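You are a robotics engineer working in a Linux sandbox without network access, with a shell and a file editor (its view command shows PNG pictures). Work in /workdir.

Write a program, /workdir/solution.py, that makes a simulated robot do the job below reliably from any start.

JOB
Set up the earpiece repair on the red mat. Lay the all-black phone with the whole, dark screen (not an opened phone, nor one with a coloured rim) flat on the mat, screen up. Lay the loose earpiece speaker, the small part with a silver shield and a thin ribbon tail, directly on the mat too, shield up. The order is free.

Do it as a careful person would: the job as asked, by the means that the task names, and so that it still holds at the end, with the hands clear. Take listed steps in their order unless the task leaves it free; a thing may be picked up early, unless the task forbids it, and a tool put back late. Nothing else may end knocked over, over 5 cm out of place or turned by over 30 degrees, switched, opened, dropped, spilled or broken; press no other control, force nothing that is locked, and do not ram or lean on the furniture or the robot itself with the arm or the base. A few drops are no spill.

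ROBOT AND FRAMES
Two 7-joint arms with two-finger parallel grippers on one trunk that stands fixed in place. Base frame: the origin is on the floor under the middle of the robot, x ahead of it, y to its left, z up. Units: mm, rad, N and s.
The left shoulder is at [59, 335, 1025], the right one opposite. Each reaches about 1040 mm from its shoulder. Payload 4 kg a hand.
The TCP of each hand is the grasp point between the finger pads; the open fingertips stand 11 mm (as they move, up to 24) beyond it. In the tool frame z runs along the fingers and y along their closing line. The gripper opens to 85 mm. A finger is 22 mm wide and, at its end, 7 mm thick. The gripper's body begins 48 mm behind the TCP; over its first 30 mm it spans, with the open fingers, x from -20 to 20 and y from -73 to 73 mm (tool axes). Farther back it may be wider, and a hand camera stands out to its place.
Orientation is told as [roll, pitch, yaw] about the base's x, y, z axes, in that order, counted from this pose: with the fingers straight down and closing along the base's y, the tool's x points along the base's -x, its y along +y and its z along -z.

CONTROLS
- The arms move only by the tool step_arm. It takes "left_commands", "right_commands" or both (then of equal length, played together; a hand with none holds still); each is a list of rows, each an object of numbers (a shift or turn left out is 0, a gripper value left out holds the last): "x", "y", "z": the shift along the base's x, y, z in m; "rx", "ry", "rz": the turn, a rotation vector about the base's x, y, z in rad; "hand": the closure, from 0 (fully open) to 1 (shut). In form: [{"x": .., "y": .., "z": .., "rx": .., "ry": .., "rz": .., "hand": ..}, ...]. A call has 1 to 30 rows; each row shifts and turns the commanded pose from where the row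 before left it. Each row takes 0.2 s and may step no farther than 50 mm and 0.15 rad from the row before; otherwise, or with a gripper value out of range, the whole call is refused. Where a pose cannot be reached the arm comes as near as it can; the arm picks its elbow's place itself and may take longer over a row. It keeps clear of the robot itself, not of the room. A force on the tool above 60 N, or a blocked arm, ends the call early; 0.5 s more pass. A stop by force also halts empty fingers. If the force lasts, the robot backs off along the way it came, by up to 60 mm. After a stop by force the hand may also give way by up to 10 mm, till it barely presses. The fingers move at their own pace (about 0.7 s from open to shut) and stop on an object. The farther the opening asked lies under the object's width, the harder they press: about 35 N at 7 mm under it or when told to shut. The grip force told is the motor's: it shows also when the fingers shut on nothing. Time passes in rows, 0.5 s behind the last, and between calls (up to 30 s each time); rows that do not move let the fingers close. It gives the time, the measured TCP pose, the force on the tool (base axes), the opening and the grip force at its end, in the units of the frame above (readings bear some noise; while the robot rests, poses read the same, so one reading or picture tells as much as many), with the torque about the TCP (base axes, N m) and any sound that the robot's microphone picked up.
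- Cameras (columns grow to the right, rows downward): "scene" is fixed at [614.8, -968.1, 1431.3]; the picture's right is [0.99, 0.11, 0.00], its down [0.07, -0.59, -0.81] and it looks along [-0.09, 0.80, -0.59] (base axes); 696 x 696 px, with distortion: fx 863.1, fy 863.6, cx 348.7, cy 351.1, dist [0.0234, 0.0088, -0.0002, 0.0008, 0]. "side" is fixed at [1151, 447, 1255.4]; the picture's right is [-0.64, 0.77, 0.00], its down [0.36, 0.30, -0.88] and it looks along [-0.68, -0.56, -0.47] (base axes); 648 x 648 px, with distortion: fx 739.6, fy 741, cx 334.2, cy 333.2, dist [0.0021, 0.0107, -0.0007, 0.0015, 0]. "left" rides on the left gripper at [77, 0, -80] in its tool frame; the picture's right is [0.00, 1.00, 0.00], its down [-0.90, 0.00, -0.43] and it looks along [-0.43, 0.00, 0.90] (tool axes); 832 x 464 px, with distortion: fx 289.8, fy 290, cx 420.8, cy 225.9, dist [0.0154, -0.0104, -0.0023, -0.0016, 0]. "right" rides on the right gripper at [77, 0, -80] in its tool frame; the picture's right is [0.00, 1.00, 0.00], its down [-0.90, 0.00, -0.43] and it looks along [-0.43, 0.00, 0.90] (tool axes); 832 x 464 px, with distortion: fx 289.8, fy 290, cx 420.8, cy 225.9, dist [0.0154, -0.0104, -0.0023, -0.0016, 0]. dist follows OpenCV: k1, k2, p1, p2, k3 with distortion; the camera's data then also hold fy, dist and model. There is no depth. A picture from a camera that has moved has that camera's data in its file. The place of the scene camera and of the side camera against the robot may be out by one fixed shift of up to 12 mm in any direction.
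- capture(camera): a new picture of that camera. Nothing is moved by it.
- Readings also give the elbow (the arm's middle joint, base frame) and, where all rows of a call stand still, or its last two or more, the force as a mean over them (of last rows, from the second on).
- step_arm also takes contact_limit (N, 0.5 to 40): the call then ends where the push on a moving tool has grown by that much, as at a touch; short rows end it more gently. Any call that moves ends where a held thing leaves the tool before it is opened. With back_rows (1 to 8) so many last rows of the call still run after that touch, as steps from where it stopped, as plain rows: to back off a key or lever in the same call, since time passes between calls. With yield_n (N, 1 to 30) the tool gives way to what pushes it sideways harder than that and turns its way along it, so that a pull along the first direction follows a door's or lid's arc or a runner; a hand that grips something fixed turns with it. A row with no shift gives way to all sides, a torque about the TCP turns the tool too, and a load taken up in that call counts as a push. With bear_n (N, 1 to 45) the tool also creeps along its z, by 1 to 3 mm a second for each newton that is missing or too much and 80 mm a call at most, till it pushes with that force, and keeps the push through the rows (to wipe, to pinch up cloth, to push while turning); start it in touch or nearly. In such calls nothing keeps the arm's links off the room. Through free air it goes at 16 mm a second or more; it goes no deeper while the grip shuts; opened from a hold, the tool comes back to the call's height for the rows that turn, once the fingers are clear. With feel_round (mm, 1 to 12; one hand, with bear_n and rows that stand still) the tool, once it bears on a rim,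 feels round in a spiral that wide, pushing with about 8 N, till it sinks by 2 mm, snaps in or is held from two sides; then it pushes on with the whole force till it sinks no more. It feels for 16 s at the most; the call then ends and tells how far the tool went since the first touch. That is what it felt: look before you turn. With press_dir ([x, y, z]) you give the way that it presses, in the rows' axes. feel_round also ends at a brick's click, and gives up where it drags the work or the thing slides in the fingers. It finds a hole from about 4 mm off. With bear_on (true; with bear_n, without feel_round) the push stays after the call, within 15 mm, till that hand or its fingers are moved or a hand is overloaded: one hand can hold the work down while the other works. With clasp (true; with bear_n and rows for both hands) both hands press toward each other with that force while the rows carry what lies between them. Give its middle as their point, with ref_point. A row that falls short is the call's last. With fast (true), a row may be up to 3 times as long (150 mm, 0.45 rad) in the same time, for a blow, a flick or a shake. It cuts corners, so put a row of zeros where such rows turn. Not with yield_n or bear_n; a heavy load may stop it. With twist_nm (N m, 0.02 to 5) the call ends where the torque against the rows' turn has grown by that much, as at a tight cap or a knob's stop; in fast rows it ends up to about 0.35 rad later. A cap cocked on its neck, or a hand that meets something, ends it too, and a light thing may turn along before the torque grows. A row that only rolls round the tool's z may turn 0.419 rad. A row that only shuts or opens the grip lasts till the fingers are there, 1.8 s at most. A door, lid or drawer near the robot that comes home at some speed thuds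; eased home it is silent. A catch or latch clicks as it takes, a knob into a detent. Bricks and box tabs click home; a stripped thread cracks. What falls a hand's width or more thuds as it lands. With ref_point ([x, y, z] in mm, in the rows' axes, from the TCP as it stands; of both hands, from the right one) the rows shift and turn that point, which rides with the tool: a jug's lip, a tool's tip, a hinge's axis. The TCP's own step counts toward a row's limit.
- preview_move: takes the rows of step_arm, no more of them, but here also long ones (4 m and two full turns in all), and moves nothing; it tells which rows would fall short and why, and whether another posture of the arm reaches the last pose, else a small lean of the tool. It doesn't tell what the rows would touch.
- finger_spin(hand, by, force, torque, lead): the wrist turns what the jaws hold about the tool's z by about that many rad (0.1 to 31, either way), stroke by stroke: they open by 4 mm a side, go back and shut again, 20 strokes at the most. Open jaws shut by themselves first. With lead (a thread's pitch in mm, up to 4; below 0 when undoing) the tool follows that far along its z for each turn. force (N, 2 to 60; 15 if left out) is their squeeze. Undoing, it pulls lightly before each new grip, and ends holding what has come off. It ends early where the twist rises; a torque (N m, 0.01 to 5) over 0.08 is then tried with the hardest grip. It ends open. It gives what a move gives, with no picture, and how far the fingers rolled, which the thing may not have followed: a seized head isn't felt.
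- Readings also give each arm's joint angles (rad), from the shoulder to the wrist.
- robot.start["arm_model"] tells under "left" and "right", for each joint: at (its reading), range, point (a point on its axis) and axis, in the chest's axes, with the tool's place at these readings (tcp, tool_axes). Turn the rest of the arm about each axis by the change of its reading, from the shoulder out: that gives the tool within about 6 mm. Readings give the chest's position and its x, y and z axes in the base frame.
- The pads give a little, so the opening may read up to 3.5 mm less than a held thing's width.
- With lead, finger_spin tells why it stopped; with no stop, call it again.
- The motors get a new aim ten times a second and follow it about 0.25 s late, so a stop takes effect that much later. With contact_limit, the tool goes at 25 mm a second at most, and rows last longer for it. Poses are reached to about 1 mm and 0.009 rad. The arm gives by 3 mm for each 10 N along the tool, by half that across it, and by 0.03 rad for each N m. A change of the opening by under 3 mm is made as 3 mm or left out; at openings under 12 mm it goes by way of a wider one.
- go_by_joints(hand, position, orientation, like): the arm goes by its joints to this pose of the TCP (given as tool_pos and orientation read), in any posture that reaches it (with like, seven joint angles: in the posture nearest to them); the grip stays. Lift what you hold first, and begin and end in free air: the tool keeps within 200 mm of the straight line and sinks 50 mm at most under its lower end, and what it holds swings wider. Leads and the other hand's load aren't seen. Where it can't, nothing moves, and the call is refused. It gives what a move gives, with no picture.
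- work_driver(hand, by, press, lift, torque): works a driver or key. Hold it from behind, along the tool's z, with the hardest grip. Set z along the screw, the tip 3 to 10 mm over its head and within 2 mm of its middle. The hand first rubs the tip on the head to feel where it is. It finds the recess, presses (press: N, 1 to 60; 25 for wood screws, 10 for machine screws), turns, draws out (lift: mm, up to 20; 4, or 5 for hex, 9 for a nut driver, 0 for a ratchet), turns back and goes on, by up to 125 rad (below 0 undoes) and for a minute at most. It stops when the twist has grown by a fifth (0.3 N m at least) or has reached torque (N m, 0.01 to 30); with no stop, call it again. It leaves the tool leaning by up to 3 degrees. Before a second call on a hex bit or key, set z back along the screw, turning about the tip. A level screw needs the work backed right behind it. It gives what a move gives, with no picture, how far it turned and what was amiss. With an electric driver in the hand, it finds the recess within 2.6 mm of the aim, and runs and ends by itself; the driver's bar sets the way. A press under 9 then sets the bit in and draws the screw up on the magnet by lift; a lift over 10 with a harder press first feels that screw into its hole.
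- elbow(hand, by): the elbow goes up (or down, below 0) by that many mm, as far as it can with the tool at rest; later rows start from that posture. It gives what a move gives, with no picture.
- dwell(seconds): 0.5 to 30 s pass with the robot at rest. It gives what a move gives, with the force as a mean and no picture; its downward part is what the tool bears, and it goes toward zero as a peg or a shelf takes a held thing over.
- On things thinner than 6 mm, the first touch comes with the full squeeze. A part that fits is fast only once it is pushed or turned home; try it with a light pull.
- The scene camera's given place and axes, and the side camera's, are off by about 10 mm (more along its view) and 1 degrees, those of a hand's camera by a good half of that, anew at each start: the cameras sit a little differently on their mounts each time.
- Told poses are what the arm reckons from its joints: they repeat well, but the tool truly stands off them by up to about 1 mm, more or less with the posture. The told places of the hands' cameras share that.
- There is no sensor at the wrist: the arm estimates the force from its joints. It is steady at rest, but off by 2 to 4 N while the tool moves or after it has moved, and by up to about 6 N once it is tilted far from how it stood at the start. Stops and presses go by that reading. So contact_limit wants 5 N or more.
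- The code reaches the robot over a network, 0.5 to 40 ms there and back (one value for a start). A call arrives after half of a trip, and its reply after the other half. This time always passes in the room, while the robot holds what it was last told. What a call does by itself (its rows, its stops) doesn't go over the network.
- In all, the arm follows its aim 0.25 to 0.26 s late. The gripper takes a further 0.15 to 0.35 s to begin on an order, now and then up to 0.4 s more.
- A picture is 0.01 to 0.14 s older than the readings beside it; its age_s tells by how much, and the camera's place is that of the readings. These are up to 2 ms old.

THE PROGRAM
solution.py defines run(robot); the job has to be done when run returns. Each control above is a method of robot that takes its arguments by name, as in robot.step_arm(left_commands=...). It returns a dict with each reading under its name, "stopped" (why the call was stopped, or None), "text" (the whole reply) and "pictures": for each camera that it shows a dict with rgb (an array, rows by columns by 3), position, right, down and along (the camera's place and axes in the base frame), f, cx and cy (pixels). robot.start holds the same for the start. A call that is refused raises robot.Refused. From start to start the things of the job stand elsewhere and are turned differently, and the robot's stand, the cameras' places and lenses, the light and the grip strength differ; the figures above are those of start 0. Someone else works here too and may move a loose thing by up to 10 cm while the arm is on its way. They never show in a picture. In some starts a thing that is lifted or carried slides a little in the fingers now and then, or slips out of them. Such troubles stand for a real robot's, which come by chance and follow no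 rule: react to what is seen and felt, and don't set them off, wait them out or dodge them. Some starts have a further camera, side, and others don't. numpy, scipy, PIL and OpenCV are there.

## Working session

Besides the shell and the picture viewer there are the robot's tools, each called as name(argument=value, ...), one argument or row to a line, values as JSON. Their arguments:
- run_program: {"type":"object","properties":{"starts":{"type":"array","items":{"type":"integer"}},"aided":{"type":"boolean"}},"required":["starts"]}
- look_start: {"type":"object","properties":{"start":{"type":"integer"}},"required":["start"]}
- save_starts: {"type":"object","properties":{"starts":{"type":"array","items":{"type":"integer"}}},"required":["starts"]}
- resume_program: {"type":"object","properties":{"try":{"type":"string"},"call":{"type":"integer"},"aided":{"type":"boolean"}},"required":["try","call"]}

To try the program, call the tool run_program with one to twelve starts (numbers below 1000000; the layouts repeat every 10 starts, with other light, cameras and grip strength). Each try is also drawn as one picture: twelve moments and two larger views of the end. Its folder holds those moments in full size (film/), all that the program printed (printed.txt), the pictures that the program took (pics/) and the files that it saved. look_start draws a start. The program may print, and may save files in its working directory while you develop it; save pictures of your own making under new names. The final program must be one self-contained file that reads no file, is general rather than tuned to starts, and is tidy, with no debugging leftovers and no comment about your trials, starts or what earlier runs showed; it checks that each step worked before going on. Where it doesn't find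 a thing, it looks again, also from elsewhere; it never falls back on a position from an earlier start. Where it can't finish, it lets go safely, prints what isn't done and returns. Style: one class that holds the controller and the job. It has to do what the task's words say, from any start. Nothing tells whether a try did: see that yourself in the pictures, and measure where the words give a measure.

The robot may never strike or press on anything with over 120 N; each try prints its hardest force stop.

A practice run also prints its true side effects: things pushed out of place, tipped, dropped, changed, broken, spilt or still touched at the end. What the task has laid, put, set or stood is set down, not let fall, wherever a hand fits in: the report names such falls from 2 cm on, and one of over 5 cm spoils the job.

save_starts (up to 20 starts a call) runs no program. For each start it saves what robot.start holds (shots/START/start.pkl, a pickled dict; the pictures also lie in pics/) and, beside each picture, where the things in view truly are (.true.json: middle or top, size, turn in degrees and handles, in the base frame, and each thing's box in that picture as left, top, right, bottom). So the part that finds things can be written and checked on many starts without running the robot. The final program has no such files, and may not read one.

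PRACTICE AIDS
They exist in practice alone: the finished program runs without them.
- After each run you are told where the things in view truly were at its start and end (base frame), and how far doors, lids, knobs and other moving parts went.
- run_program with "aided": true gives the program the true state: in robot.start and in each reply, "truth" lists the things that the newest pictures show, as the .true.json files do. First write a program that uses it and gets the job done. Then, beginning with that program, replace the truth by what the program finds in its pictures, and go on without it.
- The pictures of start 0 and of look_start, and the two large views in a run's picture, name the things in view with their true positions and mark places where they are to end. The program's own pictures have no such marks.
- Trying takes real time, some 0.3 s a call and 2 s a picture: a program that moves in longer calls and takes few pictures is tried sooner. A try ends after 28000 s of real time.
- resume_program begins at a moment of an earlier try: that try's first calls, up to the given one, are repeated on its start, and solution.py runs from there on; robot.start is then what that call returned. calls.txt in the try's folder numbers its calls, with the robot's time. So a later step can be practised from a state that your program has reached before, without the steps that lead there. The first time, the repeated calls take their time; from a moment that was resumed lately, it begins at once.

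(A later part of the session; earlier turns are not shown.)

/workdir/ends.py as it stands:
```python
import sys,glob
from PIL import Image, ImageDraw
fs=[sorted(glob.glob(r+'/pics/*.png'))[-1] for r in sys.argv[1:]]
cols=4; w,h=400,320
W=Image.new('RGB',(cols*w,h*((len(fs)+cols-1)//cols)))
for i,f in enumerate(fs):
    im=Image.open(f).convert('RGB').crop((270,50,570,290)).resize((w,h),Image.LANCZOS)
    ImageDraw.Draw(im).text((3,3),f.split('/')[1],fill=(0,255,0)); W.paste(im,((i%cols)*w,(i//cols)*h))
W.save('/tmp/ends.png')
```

View /tmp/ends.png

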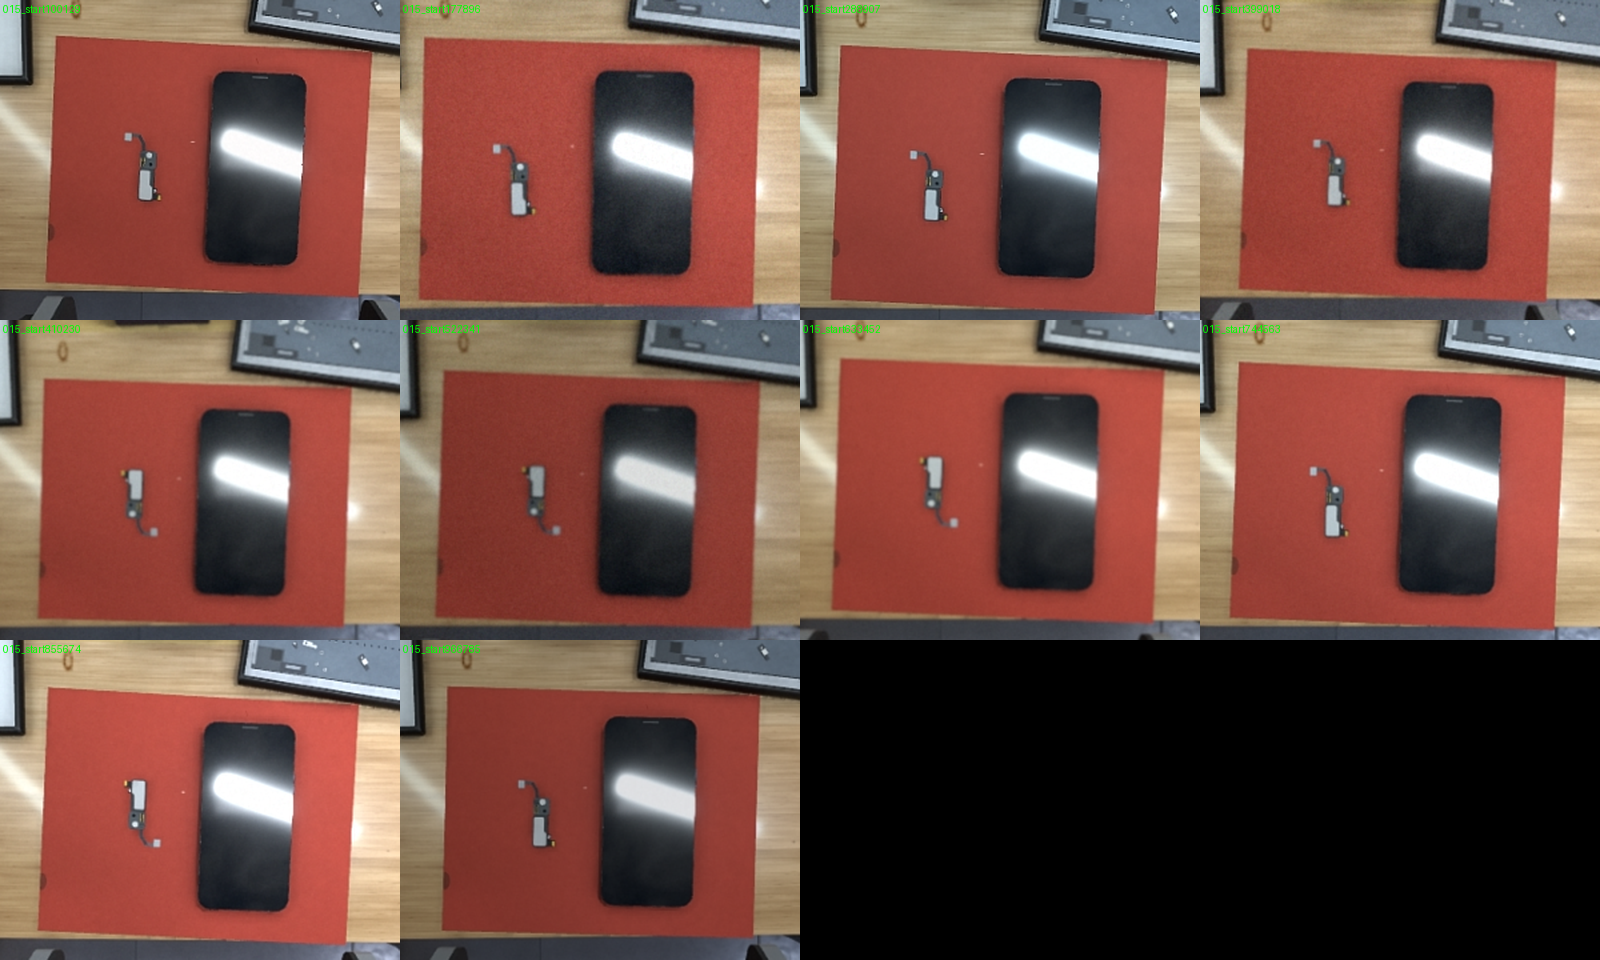

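View /tmp/a.png

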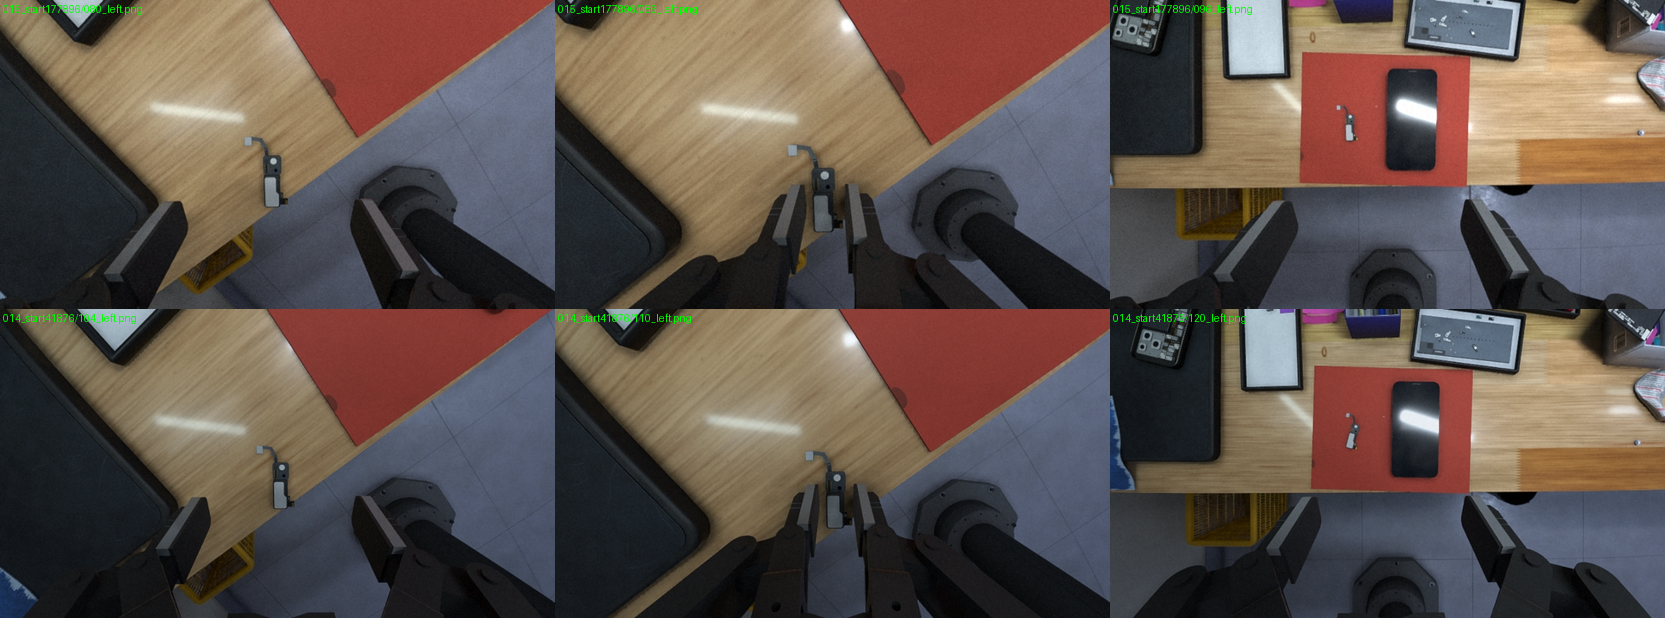

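run_program(
  starts=[3106,48216,59326,604436,71546,826656],
)

```text
start 3106: the program ran to its end; ended at 166 s after 86 calls; force stops 0; side effects: none; picture: runs/016_start3106/film.png
truly, at the start (base frame, mm): black phone middle [790.0, -210.0, 753.0], turned 0.0 degrees; red silicone mat middle [799.0, 15.0, 751.0], turned -92.0 degrees; shielded earpiece speaker middle [726.0, 208.0, 752.0], turned -37.0 degrees; denim rag middle [765.0, 538.0, 762.0], its own corners [[676.0, 636.0, 740.0], [705.0, 422.0, 752.0], [851.0, 440.0, 767.0], [820.0, 655.0, 767.0]], 100% lying open; black phone display middle [790.0, -210.0, 757.0], turned 0.0 degrees; small glue cap middle [775.0, -371.0, 751.0], turned -90.0 degrees; black phone side button middle [826.0, -182.0, 753.0], slid to -0.0 (shut 0.0, open 1.0); black work pad middle [882.0, 502.0, 758.0], turned -90.0 degrees; left foam tray middle [948.0, 201.0, 755.0], turned -89.0 degrees
truly, at the end (base frame, mm): black phone middle [799.0, -22.0, 755.0], turned -92.0 degrees; red silicone mat middle [799.0, 15.0, 751.0], turned -92.0 degrees; shielded earpiece speaker middle [792.0, 70.0, 754.0], turned -1.0 degrees; small glue cap middle [775.0, -371.0, 751.0], turned -90.0 degrees; denim rag middle [765.0, 538.0, 762.0], its own corners [[676.0, 636.0, 740.0], [705.0, 422.0, 752.0], [851.0, 440.0, 767.0], [820.0, 655.0, 767.0]], 100% lying open; squeezed glue tube middle [848.0, -406.0, 757.0], turned -90.0 degrees; black work pad middle [882.0, 502.0, 758.0], turned -90.0 degrees
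truly, parts that move: black phone side button slides from 0 (shut) to 1 (open) mm: -0 at the start, -0 to -0 on the way, -0 at the end; grey pliers arm turns from 0 (shut) to 6 (open) degrees: -0 at the start, -0 to -0 on the way, -0 at the end; red capped screwdriver swivel turns from 0 (shut) to 360 (open) degrees: 0 at the start, 0 to 0 on the way, 0 at the end
Done: the phone and the speaker lie on the mat.

start 48216: the program ran to its end; ended at 163 s after 87 calls; force stops 0; side effects: none; picture: runs/016_start48216/film.png
truly, at the start (base frame, mm): black phone middle [790.0, -210.0, 753.0], turned 0.0 degrees; red silicone mat middle [799.0, 15.0, 751.0], turned -92.0 degrees; shielded earpiece speaker middle [726.0, 208.0, 752.0], turned -37.0 degrees
truly, at the end (base frame, mm): black phone middle [801.0, -24.0, 755.0], turned -92.0 degrees; red silicone mat middle [799.0, 15.0, 751.0], turned -92.0 degrees; shielded earpiece speaker middle [791.0, 66.0, 754.0], turned -2.0 degrees; small glue cap middle [775.0, -371.0, 751.0], turned -90.0 degrees; denim rag middle [765.0, 538.0, 762.0], its own corners [[676.0, 636.0, 740.0], [705.0, 422.0, 752.0], [851.0, 440.0, 767.0], [820.0, 655.0, 767.0]], 100% lying open; squeezed glue tube middle [848.0, -406.0, 757.0], turned -90.0 degrees; black work pad middle [882.0, 502.0, 758.0], turned -90.0 degrees
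truly, parts that move: grey pliers arm turns from 0 (shut) to 6 (open) degrees: -0 at the start, -0 to -0 on the way, -0 at the end; black phone side button slides from 0 (shut) to 1 (open) mm: -0 at the start, -0 to -0 on the way, -0 at the end; red capped screwdriver swivel turns from 0 (shut) to 360 (open) degrees: 0 at the start, 0 to 0 on the way, 0 at the end
Done: the phone and the speaker lie on the mat.

start 59326: the program ran to its end; ended at 215 s after 118 calls; force stops 0; side effects: none; picture: runs/016_start59326/film.png
truly, at the start (base frame, mm): black phone middle [790.0, -210.0, 753.0], turned 0.0 degrees; red silicone mat middle [799.0, 14.0, 751.0], turned -92.0 degrees; shielded earpiece speaker middle [726.0, 208.0, 752.0], turned -37.0 degrees
truly, at the end (base frame, mm): black phone middle [800.0, -24.0, 755.0], turned -93.0 degrees; red silicone mat middle [799.0, 14.0, 751.0], turned -92.0 degrees; shielded earpiece speaker middle [793.0, 67.0, 754.0], turned -2.0 degrees; small glue cap middle [775.0, -371.0, 751.0], turned -90.0 degrees; denim rag middle [765.0, 538.0, 762.0], its own corners [[676.0, 636.0, 740.0], [705.0, 422.0, 752.0], [851.0, 440.0, 767.0], [820.0, 655.0, 767.0]], 100% lying open; squeezed glue tube middle [848.0, -406.0, 757.0], turned -90.0 degrees; black work pad middle [882.0, 502.0, 758.0], turned -91.0 degrees
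truly, parts that move: black phone side button slides from 0 (shut) to 1 (open) mm: -0 at the start, -0 to -0 on the way, -0 at the end; grey pliers arm turns from 0 (shut) to 6 (open) degrees: -0 at the start, -0 to -0 on the way, -0 at the end; red capped screwdriver swivel turns from 0 (shut) to 360 (open) degrees: 0 at the start, 0 to 0 on the way, 0 at the end
Setback: stopped in row 4 (right hand): the held thing left the tool; the commanded pose is now the measured one
Setback: stopped in row 5 (right hand): the held thing left the tool; the commanded pose is now the measured one
Done: the phone and the speaker lie on the mat.

start 604436: the program ran to its end; ended at 157 s after 80 calls; force stops 0; side effects: none; picture: runs/016_start604436/film.png
truly, at the start (base frame, mm): black phone middle [790.0, -210.0, 753.0], turned 0.0 degrees; red silicone mat middle [799.0, 14.0, 751.0], turned -92.0 degrees; shielded earpiece speaker middle [726.0, 208.0, 752.0], turned -37.0 degrees; black phone display middle [790.0, -210.0, 757.0], turned 0.0 degrees; denim rag middle [765.0, 538.0, 762.0], its own corners [[676.0, 636.0, 740.0], [705.0, 422.0, 752.0], [851.0, 440.0, 767.0], [820.0, 655.0, 767.0]], 100% lying open; left foam tray middle [948.0, 201.0, 755.0], turned -89.0 degrees; black phone side button middle [826.0, -182.0, 753.0], slid to -0.0 (shut 0.0, open 1.0); small glue cap middle [775.0, -371.0, 751.0], turned -90.0 degrees; opened phone middle [973.0, 347.0, 770.0], turned -105.0 degrees; black work pad middle [882.0, 502.0, 758.0], turned -91.0 degrees; camera module middle [988.0, 202.0, 758.0], turned -80.0 degrees; pink film strip middle [973.0, 125.0, 753.0], turned -88.0 degrees; purple film scrap middle [990.0,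 176.0, 755.0], turned -86.0 degrees
truly, at the end (base frame, mm): black phone middle [799.0, -22.0, 755.0], turned -92.0 degrees; red silicone mat middle [799.0, 14.0, 751.0], turned -92.0 degrees; shielded earpiece speaker middle [795.0, 68.0, 754.0], turned -2.0 degrees; small glue cap middle [775.0, -371.0, 751.0], turned -90.0 degrees; denim rag middle [765.0, 538.0, 762.0], its own corners [[676.0, 636.0, 740.0], [705.0, 422.0, 752.0], [851.0, 440.0, 767.0], [820.0, 655.0, 767.0]], 100% lying open; squeezed glue tube middle [848.0, -406.0, 757.0], turned -90.0 degrees; black work pad middle [882.0, 502.0, 758.0], turned -91.0 degrees
truly, parts that move: black phone side button slides from 0 (shut) to 1 (open) mm: -0 at the start, -0 to -0 on the way, -0 at the end; grey pliers arm turns from 0 (shut) to 6 (open) degrees: -0 at the start, -0 to -0 on the way, -0 at the end; red capped screwdriver swivel turns from 0 (shut) to 360 (open) degrees: 0 at the start, 0 to 0 on the way, 0 at the end
Done: the phone and the speaker lie on the mat.

start 71546: the program ran to its end; ended at 155 s after 80 calls; force stops 0; side effects: none; picture: runs/016_start71546/film.png
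truly, at the start (base frame, mm): black phone middle [790.0, -210.0, 753.0], turned 0.0 degrees; red silicone mat middle [799.0, 14.0, 751.0], turned -92.0 degrees; shielded earpiece speaker middle [726.0, 208.0, 752.0], turned -37.0 degrees; denim rag middle [765.0, 538.0, 762.0], its own corners [[676.0, 636.0, 740.0], [705.0, 422.0, 752.0], [851.0, 440.0, 767.0], [820.0, 655.0, 767.0]], 100% lying open; black phone display middle [790.0, -210.0, 757.0], turned 0.0 degrees; small glue cap middle [775.0, -371.0, 751.0], turned -90.0 degrees; left foam tray middle [948.0, 201.0, 755.0], turned -89.0 degrees; black work pad middle [882.0, 502.0, 758.0], turned -91.0 degrees; black phone side button middle [826.0, -182.0, 753.0], slid to -0.0 (shut 0.0, open 1.0); opened phone middle [973.0, 347.0, 770.0], turned -105.0 degrees
truly, at the end (base frame, mm): black phone middle [797.0, -22.0, 755.0], turned -92.0 degrees; red silicone mat middle [799.0, 14.0, 751.0], turned -92.0 degrees; shielded earpiece speaker middle [792.0, 66.0, 754.0], turned -2.0 degrees; small glue cap middle [775.0, -371.0, 751.0], turned -90.0 degrees; denim rag middle [765.0, 538.0, 762.0], its own corners [[676.0, 636.0, 740.0], [705.0, 422.0, 752.0], [851.0, 440.0, 767.0], [820.0, 655.0, 767.0]], 100% lying open; squeezed glue tube middle [848.0, -406.0, 757.0], turned -90.0 degrees; black work pad middle [882.0, 502.0, 758.0], turned -91.0 degrees
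truly, parts that move: black phone side button slides from 0 (shut) to 1 (open) mm: -0 at the start, -0 to -0 on the way, -0 at the end; red capped screwdriver swivel turns from 0 (shut) to 360 (open) degrees: 0 at the start, 0 to 0 on the way, 0 at the end
Done: the phone and the speaker lie on the mat.

start 826656: the program ran to its end; ended at 152 s after 80 calls; force stops 0; side effects: none; picture: runs/016_start826656/film.png
truly, at the start (base frame, mm): black phone middle [790.0, -210.0, 753.0], turned 0.0 degrees; red silicone mat middle [799.0, 14.0, 751.0], turned -92.0 degrees; shielded earpiece speaker middle [726.0, 208.0, 752.0], turned -37.0 degrees
truly, at the end (base frame, mm): black phone middle [798.0, -23.0, 755.0], turned -92.0 degrees; red silicone mat middle [799.0, 14.0, 751.0], turned -92.0 degrees; shielded earpiece speaker middle [791.0, 67.0, 754.0], turned -1.0 degrees; small glue cap middle [775.0, -371.0, 751.0], turned -90.0 degrees; denim rag middle [765.0, 538.0, 762.0], its own corners [[676.0, 636.0, 740.0], [705.0, 422.0, 752.0], [851.0, 440.0, 767.0], [820.0, 655.0, 767.0]], 100% lying open; squeezed glue tube middle [848.0, -406.0, 757.0], turned -90.0 degrees; black work pad middle [882.0, 502.0, 758.0], turned -91.0 degrees
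truly, parts that move: grey pliers arm turns from 0 (shut) to 6 (open) degrees: -0 at the start, -0 to -0 on the way, -0 at the end; black phone side button slides from 0 (shut) to 1 (open) mm: -0 at the start, -0 to -0 on the way, -0 at the end; red capped screwdriver swivel turns from 0 (shut) to 360 (open) degrees: 0 at the start, 0 to 0 on the way, 0 at the end
Done: the phone and the speaker lie on the mat.
```

```bash
cd /workdir && python ends.py runs/016_* && md5sum solution.py && grep -c Setback runs/014_*/printed.txt runs/015_*/printed.txt runs/016_*/printed.txt | grep -v ":0"
```

```text
90e7c8df6be27f9d189d4a72a2b93a99  solution.py
runs/014_start41876/printed.txt:2
runs/014_start50509/printed.txt:1
runs/015_start177896/printed.txt:1
runs/016_start59326/printed.txt:2
```

View /tmp/ends.png

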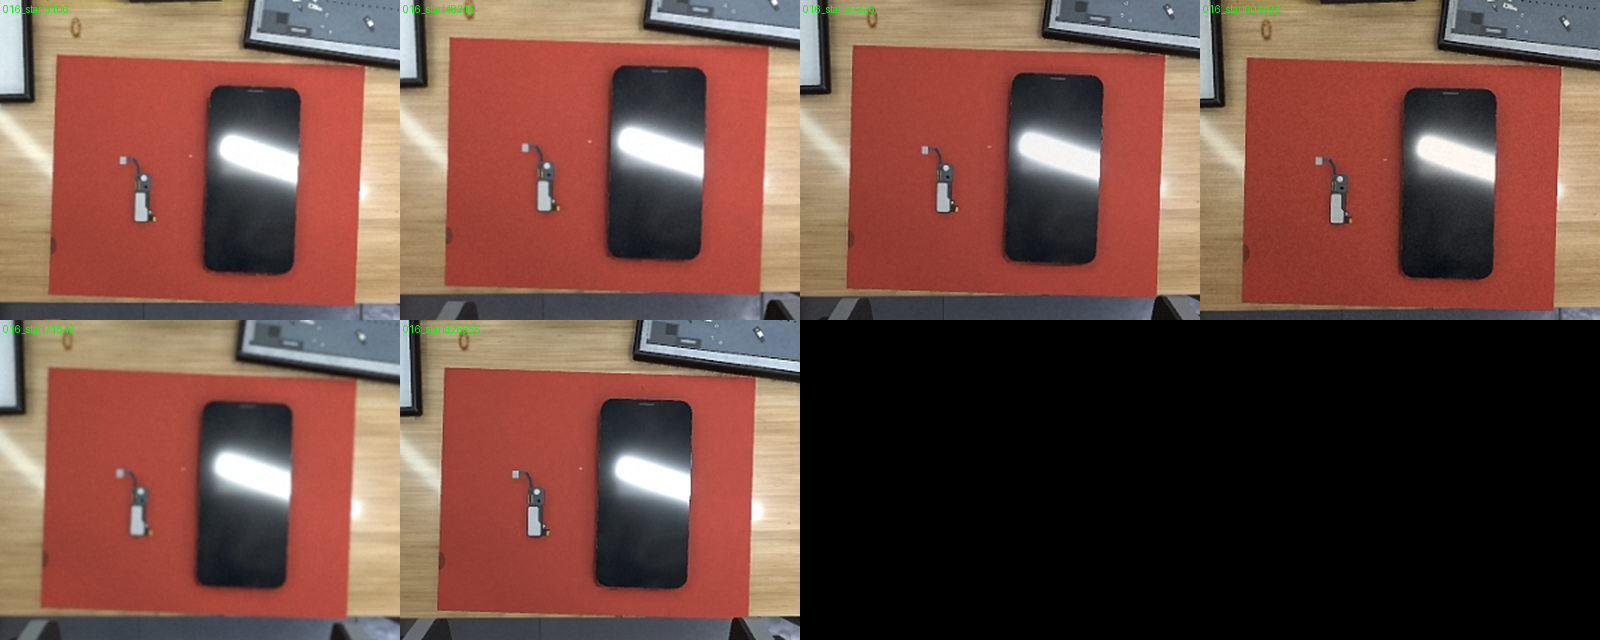

